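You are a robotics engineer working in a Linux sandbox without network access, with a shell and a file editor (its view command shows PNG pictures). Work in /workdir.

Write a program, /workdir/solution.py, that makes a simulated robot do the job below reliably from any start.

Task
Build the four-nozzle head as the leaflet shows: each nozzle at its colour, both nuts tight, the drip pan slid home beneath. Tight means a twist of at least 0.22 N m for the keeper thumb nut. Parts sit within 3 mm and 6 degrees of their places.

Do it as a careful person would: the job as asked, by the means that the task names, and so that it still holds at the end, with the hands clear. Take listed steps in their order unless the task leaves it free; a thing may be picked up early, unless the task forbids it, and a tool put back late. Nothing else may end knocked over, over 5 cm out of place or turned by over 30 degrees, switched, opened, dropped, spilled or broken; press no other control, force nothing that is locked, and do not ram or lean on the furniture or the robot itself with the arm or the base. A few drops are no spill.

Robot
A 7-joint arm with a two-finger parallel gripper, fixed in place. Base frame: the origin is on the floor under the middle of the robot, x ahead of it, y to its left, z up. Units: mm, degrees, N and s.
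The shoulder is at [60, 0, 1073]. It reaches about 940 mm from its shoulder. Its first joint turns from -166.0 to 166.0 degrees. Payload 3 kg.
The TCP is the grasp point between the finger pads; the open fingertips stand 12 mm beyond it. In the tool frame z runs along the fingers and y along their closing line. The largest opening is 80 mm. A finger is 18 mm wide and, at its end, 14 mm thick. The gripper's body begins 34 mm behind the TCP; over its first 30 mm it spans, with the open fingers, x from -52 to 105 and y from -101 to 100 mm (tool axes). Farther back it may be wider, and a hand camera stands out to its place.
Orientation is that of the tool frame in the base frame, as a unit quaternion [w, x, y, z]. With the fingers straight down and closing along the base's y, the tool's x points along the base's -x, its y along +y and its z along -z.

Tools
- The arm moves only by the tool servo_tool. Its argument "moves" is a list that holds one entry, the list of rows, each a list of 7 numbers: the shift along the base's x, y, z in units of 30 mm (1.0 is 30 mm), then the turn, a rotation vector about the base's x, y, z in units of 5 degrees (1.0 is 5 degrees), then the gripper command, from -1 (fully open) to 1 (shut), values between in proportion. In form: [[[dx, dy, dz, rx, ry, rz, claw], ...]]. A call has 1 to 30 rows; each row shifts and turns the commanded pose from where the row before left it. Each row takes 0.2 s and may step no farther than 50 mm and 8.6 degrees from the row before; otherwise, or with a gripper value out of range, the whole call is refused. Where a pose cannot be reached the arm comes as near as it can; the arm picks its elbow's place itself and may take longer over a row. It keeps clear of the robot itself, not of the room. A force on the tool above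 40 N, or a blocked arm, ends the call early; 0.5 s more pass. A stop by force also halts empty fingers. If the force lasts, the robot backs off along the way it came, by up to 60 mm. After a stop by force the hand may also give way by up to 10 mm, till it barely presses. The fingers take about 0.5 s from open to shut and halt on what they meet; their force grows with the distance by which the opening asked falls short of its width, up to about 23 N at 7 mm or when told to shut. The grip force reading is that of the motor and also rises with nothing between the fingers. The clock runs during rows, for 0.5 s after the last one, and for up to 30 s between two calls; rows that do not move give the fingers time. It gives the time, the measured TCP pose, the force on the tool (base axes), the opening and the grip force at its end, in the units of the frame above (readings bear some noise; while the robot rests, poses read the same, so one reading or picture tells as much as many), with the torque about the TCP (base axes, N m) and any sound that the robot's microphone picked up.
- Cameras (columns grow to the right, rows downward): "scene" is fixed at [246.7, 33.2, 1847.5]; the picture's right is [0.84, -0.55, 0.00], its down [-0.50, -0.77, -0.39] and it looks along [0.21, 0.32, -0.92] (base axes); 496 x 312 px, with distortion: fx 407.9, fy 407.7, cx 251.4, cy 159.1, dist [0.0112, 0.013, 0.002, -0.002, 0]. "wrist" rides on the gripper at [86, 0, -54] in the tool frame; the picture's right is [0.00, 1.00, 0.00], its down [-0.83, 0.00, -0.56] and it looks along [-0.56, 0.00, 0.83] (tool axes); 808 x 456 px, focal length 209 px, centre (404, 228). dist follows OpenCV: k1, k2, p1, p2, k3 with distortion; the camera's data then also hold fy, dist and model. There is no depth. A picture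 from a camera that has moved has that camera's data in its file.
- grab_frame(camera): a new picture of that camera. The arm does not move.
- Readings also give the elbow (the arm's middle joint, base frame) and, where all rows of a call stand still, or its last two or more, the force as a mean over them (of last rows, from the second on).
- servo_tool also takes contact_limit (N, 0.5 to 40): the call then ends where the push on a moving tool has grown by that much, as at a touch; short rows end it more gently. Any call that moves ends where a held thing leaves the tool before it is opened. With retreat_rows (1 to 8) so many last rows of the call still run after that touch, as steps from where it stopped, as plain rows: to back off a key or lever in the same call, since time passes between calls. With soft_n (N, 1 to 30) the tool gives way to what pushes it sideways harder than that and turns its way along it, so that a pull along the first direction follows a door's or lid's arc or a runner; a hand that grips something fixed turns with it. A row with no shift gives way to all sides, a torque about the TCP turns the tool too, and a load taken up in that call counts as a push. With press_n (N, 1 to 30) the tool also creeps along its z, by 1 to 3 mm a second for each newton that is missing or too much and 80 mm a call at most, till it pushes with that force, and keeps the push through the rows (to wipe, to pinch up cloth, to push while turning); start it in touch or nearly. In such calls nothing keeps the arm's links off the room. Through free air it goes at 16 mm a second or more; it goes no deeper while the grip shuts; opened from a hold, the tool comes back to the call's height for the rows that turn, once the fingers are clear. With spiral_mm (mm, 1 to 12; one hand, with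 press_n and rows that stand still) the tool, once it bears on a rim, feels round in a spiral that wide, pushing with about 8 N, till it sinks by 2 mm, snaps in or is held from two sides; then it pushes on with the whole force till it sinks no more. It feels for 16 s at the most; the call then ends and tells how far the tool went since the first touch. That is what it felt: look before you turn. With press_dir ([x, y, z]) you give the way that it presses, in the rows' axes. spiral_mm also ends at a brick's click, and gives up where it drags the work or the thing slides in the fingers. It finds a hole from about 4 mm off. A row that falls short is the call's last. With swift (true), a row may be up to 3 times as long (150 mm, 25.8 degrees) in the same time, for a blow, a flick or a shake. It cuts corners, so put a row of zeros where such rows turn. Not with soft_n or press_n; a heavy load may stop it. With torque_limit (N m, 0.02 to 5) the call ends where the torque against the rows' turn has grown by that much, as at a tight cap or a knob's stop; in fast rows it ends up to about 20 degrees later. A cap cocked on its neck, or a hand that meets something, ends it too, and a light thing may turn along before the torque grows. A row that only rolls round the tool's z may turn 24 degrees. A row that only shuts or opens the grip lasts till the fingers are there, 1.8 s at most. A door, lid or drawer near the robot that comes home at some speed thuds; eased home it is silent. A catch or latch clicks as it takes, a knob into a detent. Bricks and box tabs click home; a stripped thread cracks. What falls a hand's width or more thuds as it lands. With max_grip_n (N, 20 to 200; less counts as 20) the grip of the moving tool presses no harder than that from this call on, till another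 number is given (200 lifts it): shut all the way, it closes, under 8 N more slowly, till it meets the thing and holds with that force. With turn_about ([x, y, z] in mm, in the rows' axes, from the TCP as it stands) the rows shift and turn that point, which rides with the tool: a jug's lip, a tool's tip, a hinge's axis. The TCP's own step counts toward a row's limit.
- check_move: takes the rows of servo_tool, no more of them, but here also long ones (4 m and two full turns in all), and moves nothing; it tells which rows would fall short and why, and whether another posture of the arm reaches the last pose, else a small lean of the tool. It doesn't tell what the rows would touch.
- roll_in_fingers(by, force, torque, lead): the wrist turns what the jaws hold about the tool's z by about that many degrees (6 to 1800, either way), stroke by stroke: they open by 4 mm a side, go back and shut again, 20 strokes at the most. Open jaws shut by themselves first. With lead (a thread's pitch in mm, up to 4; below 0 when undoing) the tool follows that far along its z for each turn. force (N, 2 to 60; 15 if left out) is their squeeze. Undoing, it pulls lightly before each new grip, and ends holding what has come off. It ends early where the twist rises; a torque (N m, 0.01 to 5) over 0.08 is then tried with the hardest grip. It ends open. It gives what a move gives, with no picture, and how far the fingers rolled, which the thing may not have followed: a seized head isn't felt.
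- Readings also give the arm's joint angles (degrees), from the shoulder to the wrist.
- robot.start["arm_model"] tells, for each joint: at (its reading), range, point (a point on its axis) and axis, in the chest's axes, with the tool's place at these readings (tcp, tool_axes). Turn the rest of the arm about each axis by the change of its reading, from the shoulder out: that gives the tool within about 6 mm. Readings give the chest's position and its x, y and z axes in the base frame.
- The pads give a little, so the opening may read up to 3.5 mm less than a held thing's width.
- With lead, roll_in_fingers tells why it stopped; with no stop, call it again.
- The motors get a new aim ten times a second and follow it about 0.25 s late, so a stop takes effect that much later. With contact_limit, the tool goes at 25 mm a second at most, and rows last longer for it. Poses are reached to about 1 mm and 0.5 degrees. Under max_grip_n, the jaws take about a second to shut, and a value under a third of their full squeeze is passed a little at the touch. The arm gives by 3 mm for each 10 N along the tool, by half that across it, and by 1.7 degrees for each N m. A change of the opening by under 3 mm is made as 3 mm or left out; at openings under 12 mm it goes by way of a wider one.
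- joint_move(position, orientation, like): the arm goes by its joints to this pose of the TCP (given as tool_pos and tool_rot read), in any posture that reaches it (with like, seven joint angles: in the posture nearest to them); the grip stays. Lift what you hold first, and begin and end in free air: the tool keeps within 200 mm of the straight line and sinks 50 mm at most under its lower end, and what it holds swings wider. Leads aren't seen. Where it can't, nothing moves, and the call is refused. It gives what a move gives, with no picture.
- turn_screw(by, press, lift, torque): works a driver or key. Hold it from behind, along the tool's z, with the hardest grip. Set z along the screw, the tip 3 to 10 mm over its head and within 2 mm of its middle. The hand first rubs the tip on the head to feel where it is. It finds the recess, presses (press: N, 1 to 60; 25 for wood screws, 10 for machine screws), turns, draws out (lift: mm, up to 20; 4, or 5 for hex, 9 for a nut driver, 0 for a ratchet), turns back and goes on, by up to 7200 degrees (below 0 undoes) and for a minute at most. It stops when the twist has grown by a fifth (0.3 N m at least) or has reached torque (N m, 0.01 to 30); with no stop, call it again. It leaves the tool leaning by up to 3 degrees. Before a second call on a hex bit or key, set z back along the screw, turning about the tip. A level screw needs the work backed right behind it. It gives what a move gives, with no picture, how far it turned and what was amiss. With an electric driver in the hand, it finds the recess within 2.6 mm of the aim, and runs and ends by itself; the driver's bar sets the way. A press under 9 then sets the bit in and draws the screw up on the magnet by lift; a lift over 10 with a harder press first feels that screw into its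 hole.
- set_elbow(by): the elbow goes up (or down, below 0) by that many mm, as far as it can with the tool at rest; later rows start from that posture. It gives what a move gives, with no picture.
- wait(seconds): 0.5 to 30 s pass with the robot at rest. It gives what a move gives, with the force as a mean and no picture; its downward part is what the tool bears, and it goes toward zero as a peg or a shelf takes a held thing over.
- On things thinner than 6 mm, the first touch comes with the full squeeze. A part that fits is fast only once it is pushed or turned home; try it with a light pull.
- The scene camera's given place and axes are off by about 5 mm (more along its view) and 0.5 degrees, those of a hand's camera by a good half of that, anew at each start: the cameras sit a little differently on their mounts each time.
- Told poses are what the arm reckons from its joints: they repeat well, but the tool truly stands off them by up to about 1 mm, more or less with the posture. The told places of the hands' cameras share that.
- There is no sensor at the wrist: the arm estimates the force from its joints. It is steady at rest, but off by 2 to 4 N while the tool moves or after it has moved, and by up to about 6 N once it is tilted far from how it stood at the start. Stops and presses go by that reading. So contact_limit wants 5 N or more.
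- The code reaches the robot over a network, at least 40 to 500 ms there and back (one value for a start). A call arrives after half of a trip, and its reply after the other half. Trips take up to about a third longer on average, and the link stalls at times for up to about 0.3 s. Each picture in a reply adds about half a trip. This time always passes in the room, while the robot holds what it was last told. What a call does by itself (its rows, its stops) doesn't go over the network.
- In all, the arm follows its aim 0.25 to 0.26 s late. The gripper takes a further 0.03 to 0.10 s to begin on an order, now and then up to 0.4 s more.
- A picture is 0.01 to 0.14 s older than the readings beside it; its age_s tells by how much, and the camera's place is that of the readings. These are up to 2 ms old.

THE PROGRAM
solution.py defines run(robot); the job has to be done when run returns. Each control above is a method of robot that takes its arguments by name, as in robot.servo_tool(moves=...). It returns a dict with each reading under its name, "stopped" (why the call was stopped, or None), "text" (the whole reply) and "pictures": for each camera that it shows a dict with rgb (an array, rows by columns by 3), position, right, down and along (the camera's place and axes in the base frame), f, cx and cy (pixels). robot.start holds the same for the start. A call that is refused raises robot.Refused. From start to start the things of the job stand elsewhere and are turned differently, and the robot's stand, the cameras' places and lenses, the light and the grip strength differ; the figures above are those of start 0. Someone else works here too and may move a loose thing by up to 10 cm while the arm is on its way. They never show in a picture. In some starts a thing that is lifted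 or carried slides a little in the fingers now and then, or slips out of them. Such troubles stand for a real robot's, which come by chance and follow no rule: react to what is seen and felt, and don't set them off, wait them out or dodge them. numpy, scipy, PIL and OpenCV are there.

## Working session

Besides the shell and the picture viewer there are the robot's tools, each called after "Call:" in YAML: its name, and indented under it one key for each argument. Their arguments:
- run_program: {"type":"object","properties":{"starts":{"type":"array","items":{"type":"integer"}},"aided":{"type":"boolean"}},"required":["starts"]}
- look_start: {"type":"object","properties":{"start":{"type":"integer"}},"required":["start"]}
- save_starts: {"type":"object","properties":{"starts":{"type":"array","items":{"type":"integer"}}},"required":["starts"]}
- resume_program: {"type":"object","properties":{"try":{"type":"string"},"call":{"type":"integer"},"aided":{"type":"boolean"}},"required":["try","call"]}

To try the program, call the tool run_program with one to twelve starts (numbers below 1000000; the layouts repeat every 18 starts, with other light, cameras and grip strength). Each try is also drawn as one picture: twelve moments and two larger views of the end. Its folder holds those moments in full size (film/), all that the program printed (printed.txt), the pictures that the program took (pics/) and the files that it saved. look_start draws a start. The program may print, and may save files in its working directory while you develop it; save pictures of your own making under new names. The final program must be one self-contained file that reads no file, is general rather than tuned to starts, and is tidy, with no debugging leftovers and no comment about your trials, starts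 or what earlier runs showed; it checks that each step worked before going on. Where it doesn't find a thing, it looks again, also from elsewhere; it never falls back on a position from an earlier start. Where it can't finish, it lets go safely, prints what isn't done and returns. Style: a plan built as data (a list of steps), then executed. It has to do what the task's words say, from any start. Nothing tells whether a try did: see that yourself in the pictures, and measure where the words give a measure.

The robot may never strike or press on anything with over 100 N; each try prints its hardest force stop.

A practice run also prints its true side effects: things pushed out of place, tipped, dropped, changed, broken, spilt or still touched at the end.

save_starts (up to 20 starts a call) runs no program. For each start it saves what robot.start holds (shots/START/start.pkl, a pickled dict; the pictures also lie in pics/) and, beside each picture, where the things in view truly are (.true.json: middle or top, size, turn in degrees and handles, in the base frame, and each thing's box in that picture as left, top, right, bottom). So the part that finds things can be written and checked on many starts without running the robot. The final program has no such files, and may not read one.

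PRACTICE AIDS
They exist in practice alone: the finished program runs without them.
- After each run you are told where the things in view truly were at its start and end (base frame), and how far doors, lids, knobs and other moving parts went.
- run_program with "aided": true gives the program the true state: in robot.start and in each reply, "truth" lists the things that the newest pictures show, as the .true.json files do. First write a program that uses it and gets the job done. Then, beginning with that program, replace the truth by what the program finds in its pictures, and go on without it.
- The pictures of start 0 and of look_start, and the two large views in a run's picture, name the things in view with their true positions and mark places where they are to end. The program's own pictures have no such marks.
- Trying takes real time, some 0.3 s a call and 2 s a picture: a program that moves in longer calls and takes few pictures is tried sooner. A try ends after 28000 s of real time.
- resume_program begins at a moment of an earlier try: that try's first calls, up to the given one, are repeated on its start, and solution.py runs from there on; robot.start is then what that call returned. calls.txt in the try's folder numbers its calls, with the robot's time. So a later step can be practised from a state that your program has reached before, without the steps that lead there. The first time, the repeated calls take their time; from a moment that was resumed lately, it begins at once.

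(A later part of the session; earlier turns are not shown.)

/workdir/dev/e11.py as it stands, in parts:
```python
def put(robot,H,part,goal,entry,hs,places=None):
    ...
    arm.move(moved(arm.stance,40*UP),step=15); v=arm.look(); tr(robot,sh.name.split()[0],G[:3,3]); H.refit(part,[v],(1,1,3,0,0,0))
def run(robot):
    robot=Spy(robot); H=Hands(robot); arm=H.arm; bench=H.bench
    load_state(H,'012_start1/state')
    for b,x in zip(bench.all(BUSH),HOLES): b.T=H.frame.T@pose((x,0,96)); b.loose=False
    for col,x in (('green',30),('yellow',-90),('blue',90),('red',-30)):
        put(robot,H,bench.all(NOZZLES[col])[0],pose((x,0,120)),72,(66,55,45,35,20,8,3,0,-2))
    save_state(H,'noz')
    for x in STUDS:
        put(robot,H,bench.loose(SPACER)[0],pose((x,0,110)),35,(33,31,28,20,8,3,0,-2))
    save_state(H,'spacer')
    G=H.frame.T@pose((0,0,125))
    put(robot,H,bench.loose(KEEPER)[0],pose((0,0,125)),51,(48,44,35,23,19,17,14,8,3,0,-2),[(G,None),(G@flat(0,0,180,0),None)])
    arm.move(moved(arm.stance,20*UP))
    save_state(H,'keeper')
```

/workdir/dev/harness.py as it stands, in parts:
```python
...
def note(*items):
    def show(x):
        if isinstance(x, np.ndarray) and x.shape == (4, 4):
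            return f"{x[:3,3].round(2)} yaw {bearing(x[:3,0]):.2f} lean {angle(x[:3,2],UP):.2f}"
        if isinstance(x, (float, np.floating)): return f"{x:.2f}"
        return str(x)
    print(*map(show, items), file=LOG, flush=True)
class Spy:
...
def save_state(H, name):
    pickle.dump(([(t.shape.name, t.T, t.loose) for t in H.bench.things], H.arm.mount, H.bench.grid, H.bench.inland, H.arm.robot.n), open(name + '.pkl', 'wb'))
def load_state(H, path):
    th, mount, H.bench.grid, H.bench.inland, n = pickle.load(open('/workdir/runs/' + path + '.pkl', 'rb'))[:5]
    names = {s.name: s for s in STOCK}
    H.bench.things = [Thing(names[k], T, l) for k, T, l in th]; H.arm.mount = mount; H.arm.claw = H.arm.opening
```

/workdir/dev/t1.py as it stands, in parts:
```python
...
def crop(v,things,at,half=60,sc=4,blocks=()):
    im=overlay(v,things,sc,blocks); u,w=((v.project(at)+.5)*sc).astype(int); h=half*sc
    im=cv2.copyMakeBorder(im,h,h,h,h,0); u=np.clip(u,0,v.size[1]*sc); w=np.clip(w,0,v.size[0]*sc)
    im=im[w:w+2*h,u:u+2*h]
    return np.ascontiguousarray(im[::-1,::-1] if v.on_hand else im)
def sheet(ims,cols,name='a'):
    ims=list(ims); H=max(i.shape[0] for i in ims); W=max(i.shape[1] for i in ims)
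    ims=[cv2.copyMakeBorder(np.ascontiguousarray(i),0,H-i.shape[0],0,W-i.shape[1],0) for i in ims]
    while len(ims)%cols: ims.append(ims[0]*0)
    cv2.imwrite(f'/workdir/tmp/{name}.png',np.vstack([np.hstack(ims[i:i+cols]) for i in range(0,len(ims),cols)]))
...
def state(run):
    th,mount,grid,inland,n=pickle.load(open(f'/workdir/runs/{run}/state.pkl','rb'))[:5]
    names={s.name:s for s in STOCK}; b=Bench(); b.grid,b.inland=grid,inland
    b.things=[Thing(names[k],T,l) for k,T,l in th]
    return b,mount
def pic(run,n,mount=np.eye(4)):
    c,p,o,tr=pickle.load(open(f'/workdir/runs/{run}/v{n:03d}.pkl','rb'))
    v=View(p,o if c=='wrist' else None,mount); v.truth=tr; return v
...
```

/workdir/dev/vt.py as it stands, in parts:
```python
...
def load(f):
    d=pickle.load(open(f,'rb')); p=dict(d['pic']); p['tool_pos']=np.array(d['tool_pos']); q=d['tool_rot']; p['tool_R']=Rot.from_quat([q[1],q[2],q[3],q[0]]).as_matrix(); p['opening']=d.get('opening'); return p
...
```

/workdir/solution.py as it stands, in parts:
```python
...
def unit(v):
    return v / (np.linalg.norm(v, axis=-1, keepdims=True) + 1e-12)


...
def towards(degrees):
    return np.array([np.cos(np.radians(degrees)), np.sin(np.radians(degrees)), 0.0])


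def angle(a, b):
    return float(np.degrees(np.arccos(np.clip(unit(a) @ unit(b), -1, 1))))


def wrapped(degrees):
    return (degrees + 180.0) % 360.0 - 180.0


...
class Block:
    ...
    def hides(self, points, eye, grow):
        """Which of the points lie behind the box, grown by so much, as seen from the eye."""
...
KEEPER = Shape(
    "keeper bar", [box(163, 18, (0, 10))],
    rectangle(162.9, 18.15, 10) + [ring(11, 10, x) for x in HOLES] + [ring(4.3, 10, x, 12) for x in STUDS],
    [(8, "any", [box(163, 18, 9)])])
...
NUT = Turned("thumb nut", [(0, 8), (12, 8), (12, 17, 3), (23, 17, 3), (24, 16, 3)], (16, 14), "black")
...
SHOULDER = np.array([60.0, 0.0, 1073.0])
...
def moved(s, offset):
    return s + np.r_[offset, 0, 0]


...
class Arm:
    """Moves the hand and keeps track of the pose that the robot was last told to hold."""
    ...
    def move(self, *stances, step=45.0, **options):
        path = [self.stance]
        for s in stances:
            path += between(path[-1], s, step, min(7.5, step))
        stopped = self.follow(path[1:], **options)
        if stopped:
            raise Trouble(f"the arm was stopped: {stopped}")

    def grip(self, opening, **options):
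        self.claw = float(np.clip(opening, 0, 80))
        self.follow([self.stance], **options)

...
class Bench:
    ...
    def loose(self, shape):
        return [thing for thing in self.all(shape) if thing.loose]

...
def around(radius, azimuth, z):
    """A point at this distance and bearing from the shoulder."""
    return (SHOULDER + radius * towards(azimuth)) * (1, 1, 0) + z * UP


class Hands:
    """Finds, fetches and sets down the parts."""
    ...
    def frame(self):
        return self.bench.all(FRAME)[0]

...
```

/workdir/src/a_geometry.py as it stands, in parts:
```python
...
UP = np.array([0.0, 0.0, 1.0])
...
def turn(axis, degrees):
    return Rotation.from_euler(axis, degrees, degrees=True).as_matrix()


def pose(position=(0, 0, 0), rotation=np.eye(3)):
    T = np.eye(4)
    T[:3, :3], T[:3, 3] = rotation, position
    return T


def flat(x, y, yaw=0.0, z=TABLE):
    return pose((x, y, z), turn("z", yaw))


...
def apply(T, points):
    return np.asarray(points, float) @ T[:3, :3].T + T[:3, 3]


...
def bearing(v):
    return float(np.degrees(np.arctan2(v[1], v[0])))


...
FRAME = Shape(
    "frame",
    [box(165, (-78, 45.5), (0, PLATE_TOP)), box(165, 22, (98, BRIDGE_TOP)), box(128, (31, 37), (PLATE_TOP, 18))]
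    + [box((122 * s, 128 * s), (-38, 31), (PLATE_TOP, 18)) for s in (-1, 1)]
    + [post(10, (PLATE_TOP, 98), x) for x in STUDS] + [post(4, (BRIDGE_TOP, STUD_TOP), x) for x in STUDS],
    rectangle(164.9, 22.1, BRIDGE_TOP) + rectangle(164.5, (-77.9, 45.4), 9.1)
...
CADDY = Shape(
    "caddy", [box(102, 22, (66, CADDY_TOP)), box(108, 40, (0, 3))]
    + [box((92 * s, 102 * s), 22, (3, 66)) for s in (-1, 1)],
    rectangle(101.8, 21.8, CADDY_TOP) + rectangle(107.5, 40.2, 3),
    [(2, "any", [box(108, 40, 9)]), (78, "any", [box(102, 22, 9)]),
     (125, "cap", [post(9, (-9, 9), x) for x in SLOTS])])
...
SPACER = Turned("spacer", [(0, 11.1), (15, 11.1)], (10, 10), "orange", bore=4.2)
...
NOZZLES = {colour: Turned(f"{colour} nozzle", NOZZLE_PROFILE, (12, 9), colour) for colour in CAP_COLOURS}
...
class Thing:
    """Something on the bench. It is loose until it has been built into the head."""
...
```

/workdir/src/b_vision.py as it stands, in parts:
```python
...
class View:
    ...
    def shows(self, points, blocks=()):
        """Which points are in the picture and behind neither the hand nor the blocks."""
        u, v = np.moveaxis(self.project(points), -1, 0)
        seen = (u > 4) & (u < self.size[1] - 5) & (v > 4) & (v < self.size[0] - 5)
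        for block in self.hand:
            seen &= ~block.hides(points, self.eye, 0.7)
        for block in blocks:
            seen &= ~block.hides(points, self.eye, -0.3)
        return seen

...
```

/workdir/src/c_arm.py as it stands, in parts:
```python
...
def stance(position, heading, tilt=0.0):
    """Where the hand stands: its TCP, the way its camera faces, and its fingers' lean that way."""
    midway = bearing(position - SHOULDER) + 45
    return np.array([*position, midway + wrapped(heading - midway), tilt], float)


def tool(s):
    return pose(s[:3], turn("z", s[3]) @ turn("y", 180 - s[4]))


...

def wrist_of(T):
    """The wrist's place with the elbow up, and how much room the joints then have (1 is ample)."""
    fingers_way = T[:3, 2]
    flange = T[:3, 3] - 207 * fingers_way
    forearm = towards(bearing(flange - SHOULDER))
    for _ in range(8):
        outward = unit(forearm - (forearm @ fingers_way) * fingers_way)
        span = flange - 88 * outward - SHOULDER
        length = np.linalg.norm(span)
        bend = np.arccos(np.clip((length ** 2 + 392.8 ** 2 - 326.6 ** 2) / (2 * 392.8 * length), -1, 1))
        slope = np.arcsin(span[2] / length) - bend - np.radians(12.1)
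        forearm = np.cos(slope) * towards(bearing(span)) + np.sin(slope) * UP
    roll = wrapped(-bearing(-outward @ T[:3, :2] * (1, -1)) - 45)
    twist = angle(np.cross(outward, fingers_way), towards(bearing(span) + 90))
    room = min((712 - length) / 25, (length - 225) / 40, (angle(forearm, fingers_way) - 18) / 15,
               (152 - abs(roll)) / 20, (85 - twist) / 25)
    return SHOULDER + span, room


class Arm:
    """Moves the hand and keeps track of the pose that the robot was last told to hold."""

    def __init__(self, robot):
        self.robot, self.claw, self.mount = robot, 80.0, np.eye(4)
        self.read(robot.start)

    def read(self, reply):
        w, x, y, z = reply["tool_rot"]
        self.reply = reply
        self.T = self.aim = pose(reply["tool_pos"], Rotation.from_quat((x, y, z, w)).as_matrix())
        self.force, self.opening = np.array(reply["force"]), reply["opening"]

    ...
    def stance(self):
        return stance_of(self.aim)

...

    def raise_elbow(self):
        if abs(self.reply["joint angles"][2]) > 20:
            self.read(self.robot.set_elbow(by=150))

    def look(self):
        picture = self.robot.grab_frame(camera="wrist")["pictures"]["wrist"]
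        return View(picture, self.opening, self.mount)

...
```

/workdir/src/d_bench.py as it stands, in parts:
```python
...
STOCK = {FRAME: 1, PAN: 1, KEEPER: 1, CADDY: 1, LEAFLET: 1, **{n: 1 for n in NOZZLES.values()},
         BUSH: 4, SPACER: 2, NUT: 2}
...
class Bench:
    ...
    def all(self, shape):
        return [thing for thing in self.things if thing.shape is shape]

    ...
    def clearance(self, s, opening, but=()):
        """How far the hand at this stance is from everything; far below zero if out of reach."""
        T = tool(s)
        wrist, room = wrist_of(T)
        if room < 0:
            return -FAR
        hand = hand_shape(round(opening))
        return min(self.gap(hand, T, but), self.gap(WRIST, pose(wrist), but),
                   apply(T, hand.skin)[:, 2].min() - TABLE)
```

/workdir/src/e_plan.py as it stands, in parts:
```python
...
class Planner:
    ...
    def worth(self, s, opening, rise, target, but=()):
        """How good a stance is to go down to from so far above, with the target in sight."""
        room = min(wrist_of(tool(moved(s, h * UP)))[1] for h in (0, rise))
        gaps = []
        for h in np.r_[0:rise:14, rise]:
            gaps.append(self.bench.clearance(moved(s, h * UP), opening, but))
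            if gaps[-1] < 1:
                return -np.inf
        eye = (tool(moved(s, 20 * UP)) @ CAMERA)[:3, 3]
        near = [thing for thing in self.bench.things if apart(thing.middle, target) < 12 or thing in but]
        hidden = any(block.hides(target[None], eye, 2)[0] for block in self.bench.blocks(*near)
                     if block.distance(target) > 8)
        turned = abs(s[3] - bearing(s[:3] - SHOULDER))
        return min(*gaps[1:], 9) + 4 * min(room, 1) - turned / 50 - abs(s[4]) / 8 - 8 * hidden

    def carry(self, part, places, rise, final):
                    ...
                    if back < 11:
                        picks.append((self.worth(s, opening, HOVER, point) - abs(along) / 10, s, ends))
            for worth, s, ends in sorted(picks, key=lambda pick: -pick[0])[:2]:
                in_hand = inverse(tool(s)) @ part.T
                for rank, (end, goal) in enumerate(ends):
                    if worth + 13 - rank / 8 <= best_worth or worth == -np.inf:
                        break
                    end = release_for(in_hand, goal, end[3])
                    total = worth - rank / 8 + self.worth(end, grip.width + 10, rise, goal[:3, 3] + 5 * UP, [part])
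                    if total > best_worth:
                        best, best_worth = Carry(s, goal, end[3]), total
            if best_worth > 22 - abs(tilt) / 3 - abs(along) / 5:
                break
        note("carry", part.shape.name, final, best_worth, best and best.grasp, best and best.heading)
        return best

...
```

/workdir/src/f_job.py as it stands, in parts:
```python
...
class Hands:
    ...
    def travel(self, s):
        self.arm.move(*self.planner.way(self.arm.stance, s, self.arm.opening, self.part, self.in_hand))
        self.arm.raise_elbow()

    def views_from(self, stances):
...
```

Call:
resume_program:
  try: "012_start1"
  call: 119
  aided: true

```text
start 1: the program crashed; ended at 394 s after 159 calls; force stops 0; side effects: none; picture: runs/013_start1/film.png
truly, at the start (base frame, mm): drip pan middle [398.0, -227.0, 751.0], turned -73.0 degrees; guide bush middle [762.0, -224.0, 752.0], turned 75.0 degrees; yellow trial nozzle middle [609.0, 368.0, 812.0], turned -111.0 degrees; guide bush middle [625.0, -344.0, 752.0], turned -15.0 degrees; red trial nozzle middle [645.0, 461.0, 812.0], turned -111.0 degrees; guide bush middle [683.0, -56.0, 752.0], turned -130.0 degrees; green trial nozzle middle [591.0, 321.0, 812.0], turned -111.0 degrees; guide bush middle [553.0, -250.0, 752.0], turned 24.0 degrees; blue trial nozzle middle [627.0, 415.0, 812.0], turned -111.0 degrees; keeper bar middle [405.0, 236.0, 745.0], turned -93.0 degrees; orange spacer middle [424.0, 35.0, 748.0], turned -170.0 degrees; orange spacer middle [419.0, -44.0, 748.0], turned 89.0 degrees; keeper thumb nut middle [726.0, -152.0, 752.0], turned -164.0 degrees; keeper thumb nut middle [598.0, -406.0, 752.0], turned 170.0 degrees
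truly, at the end (base frame, mm): drip pan middle [398.0, -227.0, 751.0], turned -73.0 degrees; guide bush middle [560.0, 70.0, 848.0], turned 93.0 degrees; yellow trial nozzle middle [560.0, 190.0, 852.0], turned -130.0 degrees; guide bush middle [560.0, 10.0, 848.0], turned 46.0 degrees; red trial nozzle middle [559.0, 130.0, 852.0], turned -135.0 degrees; guide bush middle [560.0, 190.0, 848.0], turned -125.0 degrees; green trial nozzle middle [560.0, 70.0, 852.0], turned -142.0 degrees; guide bush middle [559.0, 130.0, 848.0], turned 45.0 degrees; blue trial nozzle middle [560.0, 10.0, 852.0], turned -148.0 degrees; keeper bar middle [405.0, 236.0, 745.0], turned -93.0 degrees; orange spacer middle [561.0, -45.0, 858.0], turned 139.0 degrees; orange spacer middle [560.0, 245.0, 858.0], turned 140.0 degrees; keeper thumb nut middle [726.0, -152.0, 752.0], turned -164.0 degrees; keeper thumb nut middle [598.0, -406.0, 752.0], turned 170.0 degrees; leaflet middle [857.0, 102.0, 873.0], turned -91.0 degrees
Traceback (most recent call last):
  File "solution.py", line 1063, in run
    put(robot,H,bench.loose(KEEPER)[0],pose((0,0,125)),51,(48,44,35,23,19,17,14,8,3,0,-2),[(G,None),(G@flat(0,0,180,0),None)])
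    ~~~^^^^^^^^^^^^^^^^^^^^^^^^^^^^^^^^^^^^^^^^^^^^^^^^^^^^^^^^^^^^^^^^^^^^^^^^^^^^^^^^^^^^^^^^^^^^^^^^^^^^^^^^^^^^^^^^^^^^^^^
  File "solution.py", line 1035, in put
    H.pick(part,c.grasp)
                ^^^^^^^
AttributeError: 'NoneType' object has no attribute 'grasp'
```

```bash
cd /workdir; grep -v "^  #" runs/013_start1/log.txt | grep -v "^settle" | cut -c1-130 | awk '!/^h /{print} /^h /{printf "%s; ", $0}' | sed 's/  */ /g' | cut -c1-420; grep picture runs/013_start1/log.txt | awk '{printf "%s ",$1}'
```

```text
carry green nozzle True 24.74 [590.23 321.38 863.12 31.22 0. ] -0.01
refit green nozzle [589.88 321.8 820.04] yaw 68.83 lean 0.00 0.64 92 by [-0.35 0.42 -0.07]
refit green nozzle [590.68 322.03 819.4 ] yaw 68.83 lean 0.00 0.70 162 by [ 0.81 0.23 -0.64]
gripped 18.50 [-0.49 0.25 42.76] [-0.13 -0.27 0.03]
refit green nozzle [590.72 321.9 819.51] yaw 68.83 lean 0.01 0.59 66 by [-0.1 0.08 -0.01]
inhand [-0.57 0.1 43.26] [-0.49 0. 42.76] 0.87 0.67 153
refit frame [559.92 100.42 739.64] yaw -89.97 lean 0.00 0.97 172 by [-0.07 0.09 -0.13]
release [559.31 70.42 902.4 -0.01 0.18]
h 66 [-0.01 -0.42 66.1 ] [-0.4 -0.5 -1.1]; h 55 [ 0.19 0.08 54.9 ] [-0.4 -0.9 -0.7]; h 45 [ 0.09 -0.02 45.1 ] [ 0.3 -0.2 -0.8]; h 35 [-0.01 0.08 35. ] [-0.8 -0.1 0. ]; h 20 [ 0.29 -0.22 19.7 ] [-0.2 0.1 -0.7]; h 8 [ 0.49 -0.02 7.7 ] [-0.2 0. 0.6]; h 3 [0.59 0.18 3.2 ] [ 0.4 -1. -1. ]; h 0 [ 0.79 -0.02 -0.1 ] [ 0.3 -0.6 0. ]; h -2 [ 0.89 -0.02 -0.1 ] [-1.1 -0.7 4.9]; TRUTH green trial nozzle [560.0, 70.0, 852.0] 0 -14
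refit green nozzle [560.22 71.1 859.57] yaw -89.97 lean 0.00 0.61 108 by [ 0.28 0.68 -0.07]
carry yellow nozzle True 24.66 [608.28 368.01 863.12 33.87 0. ] 14.99
refit yellow nozzle [607.94 368.49 820.05] yaw 68.83 lean 0.00 0.71 89 by [-0.34 0.48 -0.06]
refit yellow nozzle [608.79 368.95 819.35] yaw 68.83 lean 0.00 0.76 160 by [ 0.85 0.47 -0.7 ]
gripped 18.50 [-0.75 -0.53 43.78] [ 0.6 -0.82 -0.33]
refit yellow nozzle [609.37 369.85 819.11] yaw 68.33 lean 0.04 0.73 62 by [0.51 0.72 0.02]
inhand [-0.78 0.2 43.22] [-0.75 0. 43.78] 0.54 0.67 151
refit frame [559.97 100.48 739.42] yaw -89.99 lean 0.00 0.96 171 by [-0.02 0.15 -0.35]
release [559.17 190.27 903.2 14.99 0.08]
h 66 [-0.27 -0.47 66.3 ] [0.4 0. 1.7]; h 55 [-0.17 -0.57 55.2 ] [ 0.6 -1. -1.1]; h 45 [ 0.03 -0.37 44.8 ] [0.1 0.2 1.6]; h 35 [ 0.23 -0.17 34.9 ] [ 0. -0.2 0.6]; h 20 [-0.07 -0.17 20.1 ] [-0.6 -0.2 0.7]; h 8 [-0.17 0.13 8.3 ] [ 0.1 -1.1 1. ]; h 3 [0.13 0.23 2.3 ] [0.8 1.1 0.1]; h 0 [0.03 0.13 0.3 ] [ 0.4 0.5 -0.9]; h -2 [ 0.43 0.33 -0.5 ] [-0.5 -0.3 3.4]; TRUTH yellow trial nozzle [560.0, 190.0, 852.0] 0 -130.00
refit yellow nozzle [560.16 191.14 859.22] yaw -89.99 lean 0.00 0.77 93 by [ 0.2 0.66 -0.21]
carry blue nozzle True 24.88 [626.34 414.63 863.12 36.21 0. ] -0.01
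refit blue nozzle [625.78 414.78 819.99] yaw 68.83 lean 0.00 0.74 92 by [-0.56 0.15 -0.12]
refit blue nozzle [626.2 415.24 819.75] yaw 68.83 lean 0.00 0.64 162 by [ 0.41 0.45 -0.24]
gripped 18.50 [-0.22 -0.35 43.37] [ 0.74 -1.16 -0.32]
refit blue nozzle [626.76 415.1 819.83] yaw 68.85 lean 0.05 0.75 80 by [0.23 0.5 0.01]
inhand [-0.52 0.24 43.81] [-0.22 0. 43.37] 1.45 0.55 150
refit frame [559.86 100.43 739.9 ] yaw -89.90 lean 0.00 0.93 164 by [-0.13 0.11 0.13]
release [559.64 10.43 903.27 -0.01 0.21]
h 66 [-0.14 -0.33 66.43] [-0.2 0.5 -1.2]; h 55 [-0.14 -0.23 54.63] [ 0.2 -1.3 -1.2]; h 45 [-0.24 -0.23 45.53] [ 0. -0.2 -0.7]; h 35 [-0.04 -0.03 35.03] [-0.2 -0.4 -0.8]; h 20 [ 0.16 -0.13 20.13] [ 0.7 -0.4 -1.1]; h 8 [0.26 0.17 7.93] [-0.3 -0.6 -1.2]; h 3 [0.26 0.07 3.13] [-0.1 0.6 -0.3]; h 0 [0.16 0.27 0.43] [ 0. -0.6 -0.4]; h -2 [ 0.16 -0.13 -0.47] [-1. -0.5 2.2]; TRUTH blue trial nozzle [560.0, 10.0, 852.0] 0 -148
refit blue nozzle [560.52 11.06 859.72] yaw -89.90 lean 0.00 0.70 107 by [ 0.5 0.63 -0.18]
carry red nozzle True 24.77 [644.4 461.26 863.12 38.28 0. ] 14.99
refit red nozzle [643.88 461.62 819.96] yaw 68.83 lean 0.00 0.70 92 by [-0.52 0.36 -0.15]
refit red nozzle [644.98 462.27 819.61] yaw 68.83 lean 0.00 0.62 160 by [ 1.1 0.65 -0.35]
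gripped 18.50 [-0.85 -0.34 43.85] [ 0.84 -0.16 -0.16]
refit red nozzle [645.18 462.61 819.51] yaw 68.82 lean 0.10 0.67 64 by [-0.43 -0.17 -0.01]
inhand [-0.32 0.17 44.32] [-0.85 0. 43.85] 0.48 0.69 150
refit frame [559.88 100.48 739.57] yaw -89.94 lean 0.00 0.95 162 by [-0.11 0.15 -0.21]
release [558.8 130.2 903.41 14.99 0.3 ]
h 66 [ 0. 0.2 65.79] [ 0.3 -1.8 -1.1]; h 55 [-0.4 0.4 55.09] [-0.7 -0.1 -0.5]; h 45 [-0.1 0.4 45.19] [-0.2 -1.1 -0.1]; h 35 [-0.2 -0.2 34.99] [ 1.3 -1.1 -0.1]; h 20 [ 0.1 -0.3 19.59] [ 0.2 -0.7 -0.1]; h 8 [0. 0.2 8.19] [ 0.5 -1.5 -0.3]; h 3 [0.2 0.4 3.39] [ 0.4 0. -1. ]; h 0 [0.2 0.4 0.49] [ 0. 0. -0.4]; h -2 [ 0.4 0.1 -0.11] [-1.1 -0.2 5. ]; TRUTH red trial nozzle [559.0, 130.0, 852.0] 0 -135.00
refit red nozzle [559.56 131.04 858.89] yaw -89.94 lean 0.00 0.71 97 by [-0.29 0.57 -0.67]
carry spacer True 18.45 [420.06 -44.34 755.91 -7.02 -15. ] 44.99
refit spacer [419.17 -44.1 739.92] yaw -0.69 lean 0.00 0.92 76 by [ 0.68 0.05 -0.07]
refit spacer [419.23 -44. 740.01] yaw -0.69 lean 0.00 0.84 152 by [0.06 0.09 0.09]
gripped 21.00 [-2.63 -0.58 15.78] [-0.08 -0.36 -0.44]
refit spacer [419.36 -43.35 740. ] yaw -0.69 lean 0.00 0.74 50 by [ 0.06 0.07 -0. ]
inhand [-3.02 0.08 15.98] [-2.63 0. 15.78] 0.97 0.86 50
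refit frame [559.93 100.09 739.71] yaw -90.01 lean 0.00 0.86 101 by [-0.06 -0.24 -0.06]
release [561.01 246.14 865.65 44.99 -14.81]
h 33 [-0.11 -0.34 32.35] [-0.1 0.9 0.2]; h 31 [-0.51 -0.04 30.35] [ 0.2 -0.8 1. ]; h 28 [-0.41 -0.24 27.55] [ 1. -0.7 0.2]; h 20 [-0.11 -0.24 19.65] [-0.2 -0.3 0. ]; h 8 [-0.01 -0.24 7.85] [-0.2 -1.1 1.1]; h 3 [-0.21 -0.04 2.75] [0.9 0.5 0.7]; h 0 [ 0.09 -0.14 0.05] [-0.3 -0.2 1.9]; h -2 [ 0.09 -0.14 0.05] [-1.2 -0.6 5.5]; TRUTH orange spacer [560.0, 245.0, 858.0] 0 140.00
refit spacer [559.81 245.38 849.12] yaw -90.01 lean 0.00 0.77 35 by [-0.15 0.29 -0.59]
carry spacer True 18.02 [425.66 35.19 755.94 5.5 -15. ] -45.01
refit spacer [424.6 35. 739.96] yaw 0.39 lean 0.00 0.91 76 by [ 0.53 -0.04 -0.05]
refit spacer [424.69 35.06 740.01] yaw 0.39 lean 0.00 0.86 152 by [0.08 0.06 0.05]
gripped 21.00 [-2.76 -0.01 15.9 ] [-0.03 -0.25 -0.28]
refit spacer [424.91 35.28 740.01] yaw 0.39 lean 0.00 0.80 49 by [ 0.23 0.21 -0. ]
inhand [-3.31 0.01 16.15] [-2.76 0. 15.9 ] 0.99 0.90 50
refit frame [560.19 100.17 739.9 ] yaw -89.98 lean 0.00 0.93 102 by [ 0.2 -0.15 0.12]
release [561.26 -45.85 865.97 -45.01 -15.02]
h 33 [-0.36 -0.45 32.63] [-0.6 -0.4 0.3]; h 31 [-0.16 -0.45 30.63] [-0.7 -0.9 -0.2]; h 28 [ 0.34 -0.25 27.83] [ 0.3 -1.2 -0.9]; h 20 [ 0.04 -0.15 19.93] [-0.4 0.5 1.2]; h 8 [ 0.24 -0.25 8.03] [-1. -0.2 -0.7]; h 3 [ 0.34 -0.55 2.73] [-0.3 0.3 0.8]; h 0 [ 0.14 -0.55 0.03] [ 0.3 -0.9 0.7]; h -2 [ 0.24 -0.55 -0.17] [-1.3 -0.5 5.7]; TRUTH orange spacer [561.0, -45.0, 858.0] 0 139.00
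refit spacer [560.72 -45.21 849.88] yaw -89.98 lean 0.00 0.94 49 by [ 0.48 -0.38 -0.02]
carry keeper bar True -inf None None
#2 #6 #8 #11 #23 #27 #29 #32 #34 #37 #49 #53 #55 #59 #61 #64 #76 #80 #82 #86 #88 #91 #103 #107 #109 #113 #115 #118 #129 #133 #135 #139 #141 #144 #155 #159 
```

```bash
cd /workdir; cat > dev/t2.py <<'EOF'
exec(open('/workdir/dev/t1.py').read())
R='013_start1'; b,m=state('012_start1')
t=Thing(NOZZLES['green'],flat(590.68,322.03,0,819.4))
ims=[crop(pic(R,n,m),[t],t.T[:3,3]+25*UP,70,4,b.all(CADDY)[0].blocks) for n in (2,6)]
v=pic(R,11,m); t=Thing(NOZZLES['green'],v.tool@pose((-.49,0,42.76),turn('x',180))); ims.append(crop(v,[t],t.T[:3,3]+5*UP,70,4))
t=Thing(SPACER,flat(419.23,-44,0,740)); ims+=[crop(pic(R,n,m),[t],t.middle,35,8) for n in (113,)]
v=pic(R,118,m); t=Thing(SPACER,v.tool@pose((-2.63,0,15.78),turn('y',-15)@turn('x',180))); ims.append(crop(v,[],t.middle,140,2))
ims.append(crop(pic(R,159,m),[],t.middle+(0,-290,0),140,2))
sheet(ims,3)
th,mount,grid,inland,n=pickle.load(open(f'/workdir/runs/{R}/spacer.pkl','rb'))
names={s.name:s for s in STOCK}; b.things=[Thing(names[k],T,l) for k,T,l in th]
F=b.all(FRAME)[0].T
for h in (0,180):
  for z in (14,15.5,17,19,21): 
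    s=stance(apply(F,(0,0,125+z)),bearing(F[:3,0])+h,0); print(h,z,b.clearance(s,46),wrist_of(tool(s))[1])
EOF
python3 dev/t2.py
```

```text
0 14 -1.6937033921154487 0.2820271750802533
0 15.5 -1.3752109598060898 0.2820271750802533
0 17 0.12478904019391024 0.2820271750802533
0 19 2.1247890401939102 0.2820271750802533
0 21 4.12478904019391 0.2820271750802533
180 14 -1.693703392115431 0.9701932344243408
180 15.5 -1.3752109598060827 0.9839917427692971
180 17 0.12478904019391734 0.9978129304271249
180 19 2.1247890401939173 1.0162758749094076
180 21 4.124789040193917 1.034777736956625
```

View /workdir/tmp/a.png

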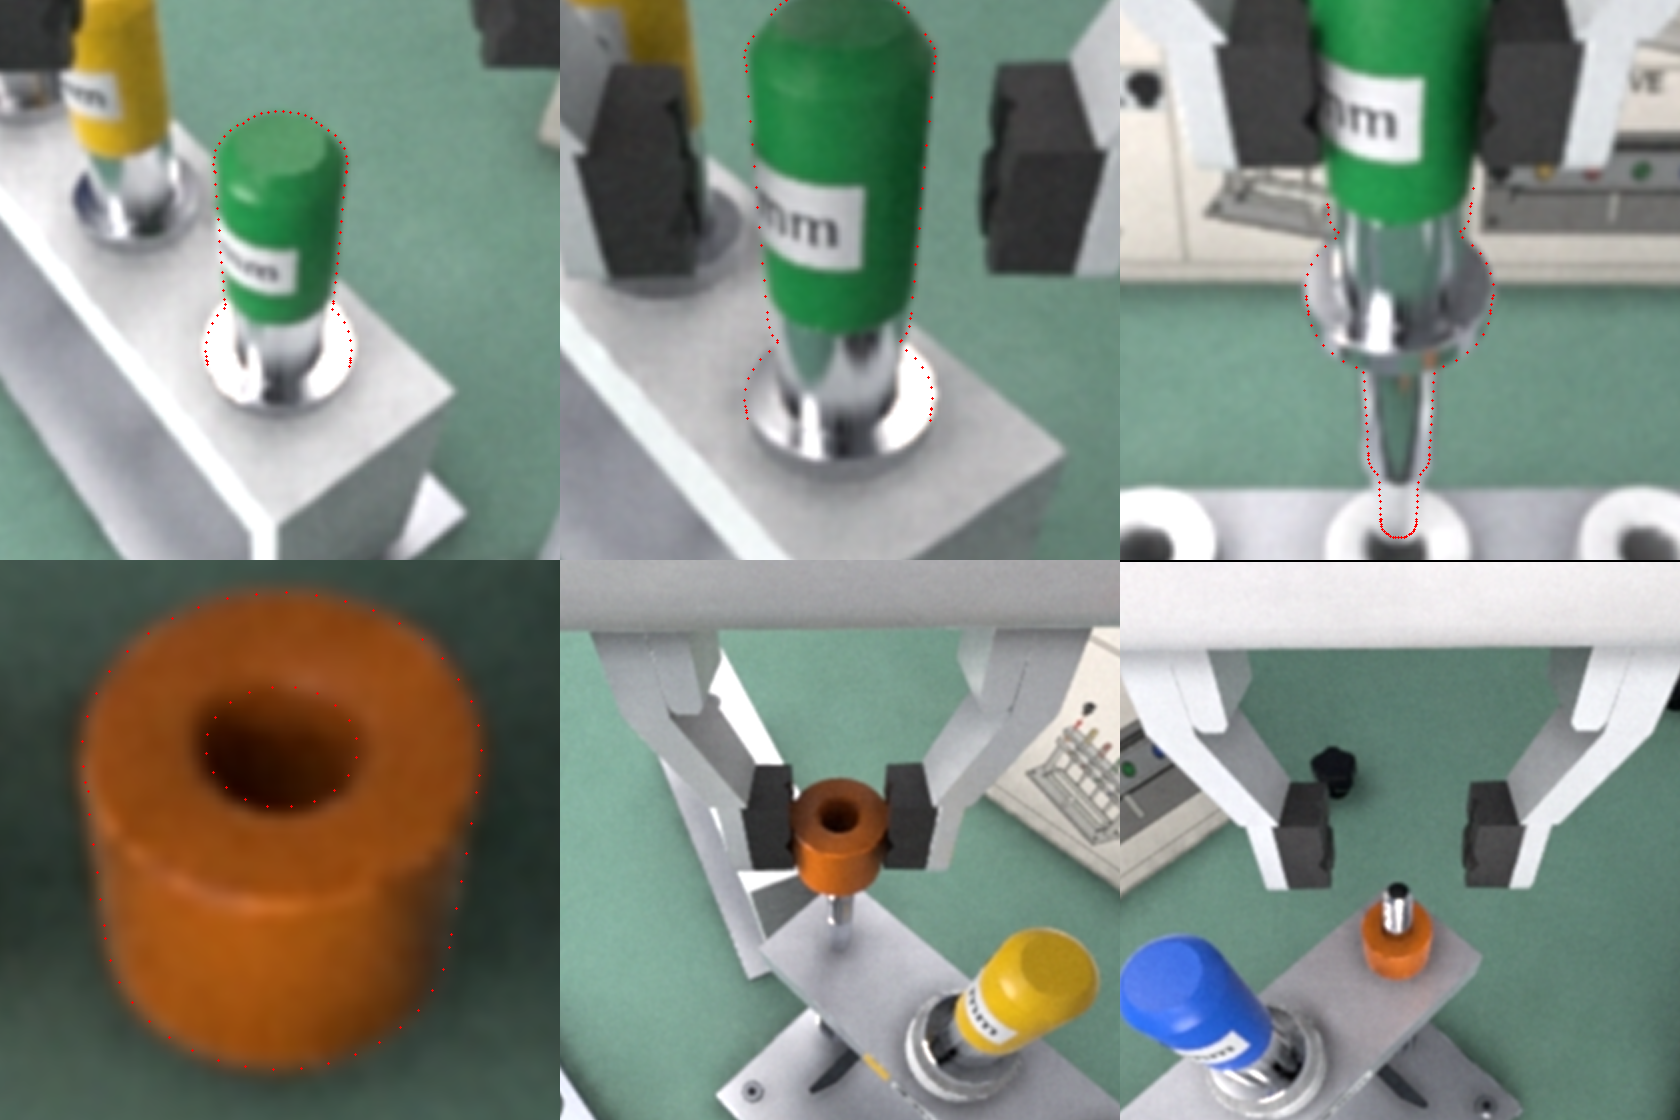

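```bash
cd /workdir; python3 - <<'EOF'
s=open('src/e_plan.py').read()
s=s.replace("self.worth(end, grip.width + 10, rise, goal[:3, 3] + 5 * UP, [part])","self.worth(moved(end, 4 * UP), grip.width + 10, rise, goal[:3, 3] + 5 * UP, [part])")
open('src/e_plan.py','w').write(s)
s=open('src/b_vision.py').read()
s=s.replace("block.hides(points, self.eye, -0.3)","block.hides(points, self.eye, -1.2)")
open('src/b_vision.py','w').write(s)
s=open('dev/e11.py').read()
s=s[:s.index('def run(')]+'''def run(robot):
    robot=Spy(robot); H=Hands(robot); arm=H.arm; bench=H.bench
    load_state(H,'013_start1/spacer')
    G=H.frame.T@pose((0,0,125))
    put(robot,H,bench.loose(KEEPER)[0],pose((0,0,125)),51,(48,44,35,23,19,17,14,8,3,0,-2),[(G,None),(G@flat(0,0,180,0),None)])
    arm.move(moved(arm.stance,20*UP))
    save_state(H,'keeper')
    put(robot,H,bench.loose(NUT)[0],pose((145,0,135)),12,(12,10,8,6,4,2,0))
    arm.move(moved(arm.stance,20*UP))
    save_state(H,'nut')
'''
open('dev/e12.py','w').write(s)
EOF
cat src/*.py dev/harness.py dev/e12.py > solution.py; tail -3 runs/013_start1/calls.txt
```

```text
276 391.9 s servo_tool
277 393.3 s servo_tool
278 393.7 s grab_frame
```

Call:
resume_program:
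  try: "013_start1"
  call: 277
  aided: true

```text
start 1: the program crashed; ended at 394 s after 0 calls; force stops 0; side effects: none; picture: runs/014_start1/film.png
truly, at the start (base frame, mm): drip pan middle [398.0, -227.0, 751.0], turned -73.0 degrees; guide bush middle [762.0, -224.0, 752.0], turned 75.0 degrees; yellow trial nozzle middle [609.0, 368.0, 812.0], turned -111.0 degrees; guide bush middle [625.0, -344.0, 752.0], turned -15.0 degrees; red trial nozzle middle [645.0, 461.0, 812.0], turned -111.0 degrees; guide bush middle [683.0, -56.0, 752.0], turned -130.0 degrees; green trial nozzle middle [591.0, 321.0, 812.0], turned -111.0 degrees; guide bush middle [553.0, -250.0, 752.0], turned 24.0 degrees; blue trial nozzle middle [627.0, 415.0, 812.0], turned -111.0 degrees; keeper bar middle [405.0, 236.0, 745.0], turned -93.0 degrees; orange spacer middle [424.0, 35.0, 748.0], turned -170.0 degrees; orange spacer middle [419.0, -44.0, 748.0], turned 89.0 degrees; keeper thumb nut middle [726.0, -152.0, 752.0], turned -164.0 degrees; keeper thumb nut middle [598.0, -406.0, 752.0], turned 170.0 degrees
truly, at the end (base frame, mm): drip pan middle [398.0, -227.0, 751.0], turned -73.0 degrees; guide bush middle [560.0, 70.0, 848.0], turned 93.0 degrees; yellow trial nozzle middle [560.0, 190.0, 852.0], turned -130.0 degrees; guide bush middle [560.0, 10.0, 848.0], turned 46.0 degrees; red trial nozzle middle [559.0, 130.0, 852.0], turned -135.0 degrees; guide bush middle [560.0, 190.0, 848.0], turned -125.0 degrees; green trial nozzle middle [560.0, 70.0, 852.0], turned -142.0 degrees; guide bush middle [559.0, 130.0, 848.0], turned 45.0 degrees; blue trial nozzle middle [560.0, 10.0, 852.0], turned -148.0 degrees; keeper bar middle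 [405.0, 236.0, 745.0], turned -93.0 degrees; orange spacer middle [561.0, -45.0, 858.0], turned 139.0 degrees; orange spacer middle [560.0, 245.0, 858.0], turned 140.0 degrees; keeper thumb nut middle [726.0, -152.0, 752.0], turned -164.0 degrees; keeper thumb nut middle [598.0, -406.0, 752.0], turned 170.0 degrees; leaflet middle [857.0, 102.0, 873.0], turned -91.0 degrees
Traceback (most recent call last):
  File "solution.py", line 1056, in run
    put(robot,H,bench.loose(KEEPER)[0],pose((0,0,125)),51,(48,44,35,23,19,17,14,8,3,0,-2),[(G,None),(G@flat(0,0,180,0),None)])
    ~~~^^^^^^^^^^^^^^^^^^^^^^^^^^^^^^^^^^^^^^^^^^^^^^^^^^^^^^^^^^^^^^^^^^^^^^^^^^^^^^^^^^^^^^^^^^^^^^^^^^^^^^^^^^^^^^^^^^^^^^^
  File "solution.py", line 1035, in put
    H.pick(part,c.grasp)
                ^^^^^^^
AttributeError: 'NoneType' object has no attribute 'grasp'
```

```bash
cd /workdir; cat > dev/lg.sh <<'EOF'
grep -v "^  #" $1 | grep -v "^settle" | cut -c1-150 | awk '!/^h /{print} /^h /{printf "%s; ", $0}' | sed 's/  */ /g' | cut -c1-600
EOF
sh dev/lg.sh runs/014_start1/log.txt; grep picture runs/014_start1/log.txt | awk '{printf "%s ",$1}'
```

```text
carry keeper bar True -inf None None
```

```bash
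cd /workdir; cat > dev/e13.py <<'EOF'
def run(robot):
    robot=Spy(robot); arm=Arm(robot); az=-60
    home=stance(around(560,az,900),az,0); arm.move(np.r_[home[:2],1100,home[3:]],home)
    for h,t,rs in ((0,0,(420,380,340,300)),(90,0,(420,380,340,300)),(-90,0,(420,380,340)),(180,0,(420,380,340)),(0,10,(480,440,400,360)),(0,25,(620,560,500,440)),(150,-10,(440,400,360)),(60,10,(440,400,360))):
        arm.move(stance(around(650 if t>20 else 560,az,900),az+h,t)); arm.read(robot.set_elbow(by=150))
        for r in rs:
            s=stance(around(r,az,790),az+h,t)
            try: arm.move(s)
            except Trouble as e: note(e)
            note('R',h,t,r,'room',wrist_of(tool(s))[1],'err',arm.T[:3,3]-s[:3],angle(arm.T[:3,2],tool(s)[:3,2]),np.round(arm.reply['joint angles']).astype(int),arm.reply['elbow'][2])
        try: arm.move(stance(around(650 if t>20 else 560,az,900),az+h,t),home)
        except Trouble as e: note(e)
        note('R back',np.round(arm.reply['joint angles']).astype(int))
        if abs(arm.reply['joint angles'][4])>60:
            w=Rotation.from_matrix(tool(home)[:3,:3]).as_quat()
            arm.read(robot.joint_move(position=home[:3].tolist(),orientation=[w[3],*w[:3]],like=[az,10,0,130,0,40,0])); note('R reset',np.round(arm.reply['joint angles']).astype(int))
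EOF
cat src/*.py dev/harness.py dev/e13.py > solution.py
```

```text
(no output)
```

Call:
run_program:
  starts: [1]
  aided: true

```text
start 1: the program ran to its end; ended at 108 s after 53 calls; force stops 0; side effects: none; picture: runs/015_start1/film.png
truly, at the start (base frame, mm): drip pan middle [398.0, -227.0, 751.0], turned -73.0 degrees; guide bush middle [762.0, -224.0, 752.0], turned 75.0 degrees; yellow trial nozzle middle [609.0, 368.0, 812.0], turned -111.0 degrees; guide bush middle [625.0, -344.0, 752.0], turned -15.0 degrees; red trial nozzle middle [645.0, 461.0, 812.0], turned -111.0 degrees; guide bush middle [683.0, -56.0, 752.0], turned -130.0 degrees; green trial nozzle middle [591.0, 321.0, 812.0], turned -111.0 degrees; guide bush middle [553.0, -250.0, 752.0], turned 24.0 degrees; blue trial nozzle middle [627.0, 415.0, 812.0], turned -111.0 degrees; keeper bar middle [405.0, 236.0, 745.0], turned -93.0 degrees; orange spacer middle [424.0, 35.0, 748.0], turned -170.0 degrees; orange spacer middle [419.0, -44.0, 748.0], turned 89.0 degrees; keeper thumb nut middle [726.0, -152.0, 752.0], turned -164.0 degrees; keeper thumb nut middle [598.0, -406.0, 752.0], turned 170.0 degrees
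truly, at the end (base frame, mm): drip pan middle [398.0, -227.0, 751.0], turned -73.0 degrees; guide bush middle [762.0, -224.0, 752.0], turned 75.0 degrees; yellow trial nozzle middle [609.0, 368.0, 812.0], turned -111.0 degrees; guide bush middle [625.0, -344.0, 752.0], turned -15.0 degrees; red trial nozzle middle [645.0, 461.0, 812.0], turned -111.0 degrees; guide bush middle [683.0, -56.0, 752.0], turned -130.0 degrees; green trial nozzle middle [591.0, 321.0, 812.0], turned -111.0 degrees; guide bush middle [553.0, -250.0, 752.0], turned 24.0 degrees; blue trial nozzle middle [627.0, 415.0, 812.0], turned -111.0 degrees; keeper bar middle [405.0, 236.0, 745.0], turned -93.0 degrees; orange spacer middle [424.0, 35.0, 748.0], turned -170.0 degrees; orange spacer middle [419.0, -44.0, 748.0], turned 89.0 degrees; keeper thumb nut middle [726.0, -152.0, 752.0], turned -164.0 degrees; keeper thumb nut middle [598.0, -406.0, 752.0], turned 170.0 degrees
```

```bash
cd /workdir; grep -v "^  #" runs/015_start1/log.txt | sed 's/  */ /g'
```

```text
R 0 0 420 room -0.35 err [-0.6 0.63 -0.5 ] 0.11 [-34 18 -21 150 26 14 -19] 1350.00
R 0 0 380 room -0.59 err [ 0.2 -0.01 -0.5 ] 0.16 [-34 14 -20 157 27 11 -20] 1360.10
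R 0 0 340 room -0.83 err [-0.1 0.05 -0.5 ] 0.16 [-34 11 -18 164 29 7 -21] 1369.00
R 0 0 300 room -1.07 err [-0.3 -0.69 -0.2 ] 0.11 [-36 7 -14 170 34 3 -24] 1376.00
R back [-30 19 -31 125 15 40 -10]
R 90 0 420 room -0.35 err [-0.3 0.13 0. ] 0.26 [ -45 17 -12 151 16 13 -102] 1353.00
R 90 0 380 room -0.59 err [-0.2 -0.61 -0.2 ] 0.26 [ -46 13 -11 158 16 9 -102] 1362.10
R 90 0 340 room -0.83 err [-0. -0.15 0. ] 0.26 [ -46 10 -9 165 18 6 -103] 1370.90
R 90 0 300 room -1.07 err [ 0.2 -0.79 0.2 ] 0.26 [ -49 7 -6 171 21 2 -105] 1377.10
R back [-27 19 -33 125 16 40 -11]
R -90 0 420 room -0.35 err [-0. 1.03 0.1 ] 0.26 [-23 20 -30 149 36 16 65] 1346.10
R -90 0 380 room -0.59 err [0.5 0.49 0.9 ] 0.34 [-21 16 -30 156 36 13 64] 1357.90
R -90 0 340 room -0.83 err [-0.3 1.25 0.7 ] 0.34 [-21 12 -29 163 39 9 63] 1368.10
R back [-34 18 -26 125 12 40 -8]
R 180 0 420 room -0.35 err [-0.2 0.73 -0.3 ] 0.11 [ -59 16 0 151 1 13 -181] 1354.10
R 180 0 380 room -0.59 err [0.4 0.59 0.1 ] 0.11 [ -60 13 0 158 1 9 -181] 1362.90
R 180 0 340 room -0.83 err [-0.2 0.25 0.4 ] 0.11 [ -60 9 0 165 1 6 -181] 1372.10
R back [-35 18 -25 125 12 39 -8]
R 0 10 480 room -1.03 err [ 0.6 -0.51 -0.1 ] 0.19 [-46 23 -8 144 31 4 -24] 1333.00
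R 0 10 440 room -3.80 err [ 0.1 -0.25 0.6 ] 0.18 [-50 19 -3 151 34 0 -27] 1344.10
R 0 10 400 room -3.80 err [-0.2 -0.39 0.2 ] 0.19 [-57 16 6 157 37 -5 -30] 1353.00
R 0 10 360 room -3.80 err [ 0.2 -1.53 0.4 ] 0.24 [-70 14 19 164 38 -10 -30] 1359.90
R back [-32 18 -28 124 13 40 -9]
R 0 25 620 room -3.80 err [ 0.3 -0.96 0.3 ] 0.25 [-57 37 2 123 36 -6 -32] 1277.00
R 0 25 560 room -3.80 err [ 0.6 0.27 -0.3 ] 0.25 [-66 32 13 134 36 -14 -34] 1296.90
R 0 25 500 room -3.80 err [-0.3 -0.49 0.6 ] 0.25 [-76 29 22 146 31 -22 -31] 1311.10
R 0 25 440 room -3.80 err [ 0.7 -0.05 -0.2 ] 0.25 [-84 27 28 156 25 -29 -26] 1319.90
R back [-33 18 -27 125 13 40 -10]
R 150 -10 440 room -0.52 err [-0.4 -0.65 0.1 ] 0.21 [ -47 19 -14 152 -15 1 -135] 1346.10
R 150 -10 400 room -1.75 err [-0. -0.49 0.1 ] 0.32 [ -41 16 -20 158 -17 -2 -133] 1354.90
R 150 -10 360 room -2.52 err [-0.2 0.57 -0.4 ] 0.33 [ -32 14 -29 165 -18 -7 -132] 1361.00
R back [-27 19 -33 125 17 40 -11]
R 60 10 440 room -0.39 err [-0.7 0.35 0.2 ] 0.24 [ -50 18 -6 147 49 14 -103] 1347.00
R 60 10 400 room -0.50 err [0.3 0.21 0.7 ] 0.24 [ -51 15 -2 153 55 11 -108] 1356.70
R 60 10 360 room -0.51 err [ 0.1 -0.23 0.9 ] 0.32 [ -54 12 2 158 65 8 -116] 1365.00
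R back [-32 18 -29 125 14 40 -9]
```

```bash
cd /workdir; python3 - <<'EOF'
s=open('src/c_arm.py').read()
a=s.index('def wrist_of'); b=s.index('class Arm')
s=s[:a]+'''def wrist_of(s):
    """The wrist's place with the elbow up, and how much room the joints then have (1 is ample)."""
    pointing = tool(s)[:3, 2]
    flange = s[:3] - 207 * pointing - SHOULDER
    azimuth = bearing(flange)
    radial = towards(azimuth)
    span = flange - 88 * unit(radial - (radial @ pointing) * pointing)
    length = np.linalg.norm(span)
    bend = np.degrees(np.arccos(min(1, (length ** 2 + 393 ** 2 - 327 ** 2) / (2 * 393 * length)))) + 12
    wrist_bend = bearing((span @ radial, span[2])) - bend - bearing((pointing @ radial, pointing[2]))
    room = min((712 - length) / 25, (length - 208) / 25, (wrapped(wrist_bend) + 24) / 20,
               (156 - abs(s[3] - azimuth - 45)) / 20)
    return SHOULDER + span, room


'''+s[b:]
a=s.index('    def raise_elbow'); b=s.index('    def look')
s=s[:a]+s[b:]
open('src/c_arm.py','w').write(s)
s=open('src/d_bench.py').read()
s=s.replace("wrist, room = wrist_of(T)","wrist, room = wrist_of(s)")
open('src/d_bench.py','w').write(s)
s=open('src/e_plan.py').read()
s=s.replace("wrist_of(tool(moved(s, h * UP)))","wrist_of(moved(s, h * UP))")
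open('src/e_plan.py','w').write(s)
s=open('src/f_job.py').read()
s=s.replace("        self.arm.raise_elbow()\n","")
open('src/f_job.py','w').write(s)
EOF
cat src/*.py dev/harness.py dev/e12.py > solution.py
```

```text
(no output)
```

Call:
resume_program:
  try: "013_start1"
  call: 277
  aided: true

```text
start 1: the program ran to its end; ended at 469 s after 56 calls; force stops 0; side effects: none; picture: runs/016_start1/film.png
truly, at the start (base frame, mm): drip pan middle [398.0, -227.0, 751.0], turned -73.0 degrees; guide bush middle [762.0, -224.0, 752.0], turned 75.0 degrees; yellow trial nozzle middle [609.0, 368.0, 812.0], turned -111.0 degrees; guide bush middle [625.0, -344.0, 752.0], turned -15.0 degrees; red trial nozzle middle [645.0, 461.0, 812.0], turned -111.0 degrees; guide bush middle [683.0, -56.0, 752.0], turned -130.0 degrees; green trial nozzle middle [591.0, 321.0, 812.0], turned -111.0 degrees; guide bush middle [553.0, -250.0, 752.0], turned 24.0 degrees; blue trial nozzle middle [627.0, 415.0, 812.0], turned -111.0 degrees; keeper bar middle [405.0, 236.0, 745.0], turned -93.0 degrees; orange spacer middle [424.0, 35.0, 748.0], turned -170.0 degrees; orange spacer middle [419.0, -44.0, 748.0], turned 89.0 degrees; keeper thumb nut middle [726.0, -152.0, 752.0], turned -164.0 degrees; keeper thumb nut middle [598.0, -406.0, 752.0], turned 170.0 degrees
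truly, at the end (base frame, mm): drip pan middle [398.0, -227.0, 751.0], turned -73.0 degrees; guide bush middle [560.0, 70.0, 848.0], turned 93.0 degrees; yellow trial nozzle middle [560.0, 190.0, 852.0], turned -130.0 degrees; guide bush middle [560.0, 10.0, 848.0], turned 46.0 degrees; red trial nozzle middle [559.0, 130.0, 852.0], turned -135.0 degrees; guide bush middle [560.0, 190.0, 848.0], turned -125.0 degrees; green trial nozzle middle [560.0, 70.0, 852.0], turned -142.0 degrees; guide bush middle [559.0, 130.0, 848.0], turned 45.0 degrees; blue trial nozzle middle [560.0, 10.0, 852.0], turned -148.0 degrees; keeper bar middle [559.0, 101.0, 870.0], turned -90.0 degrees; keeper thumb nut middle [726.0, -152.0, 752.0], turned -164.0 degrees; keeper thumb nut middle [560.0, -45.0, 895.0], turned 177.0 degrees; leaflet middle [857.0, 102.0, 873.0], turned -91.0 degrees
```

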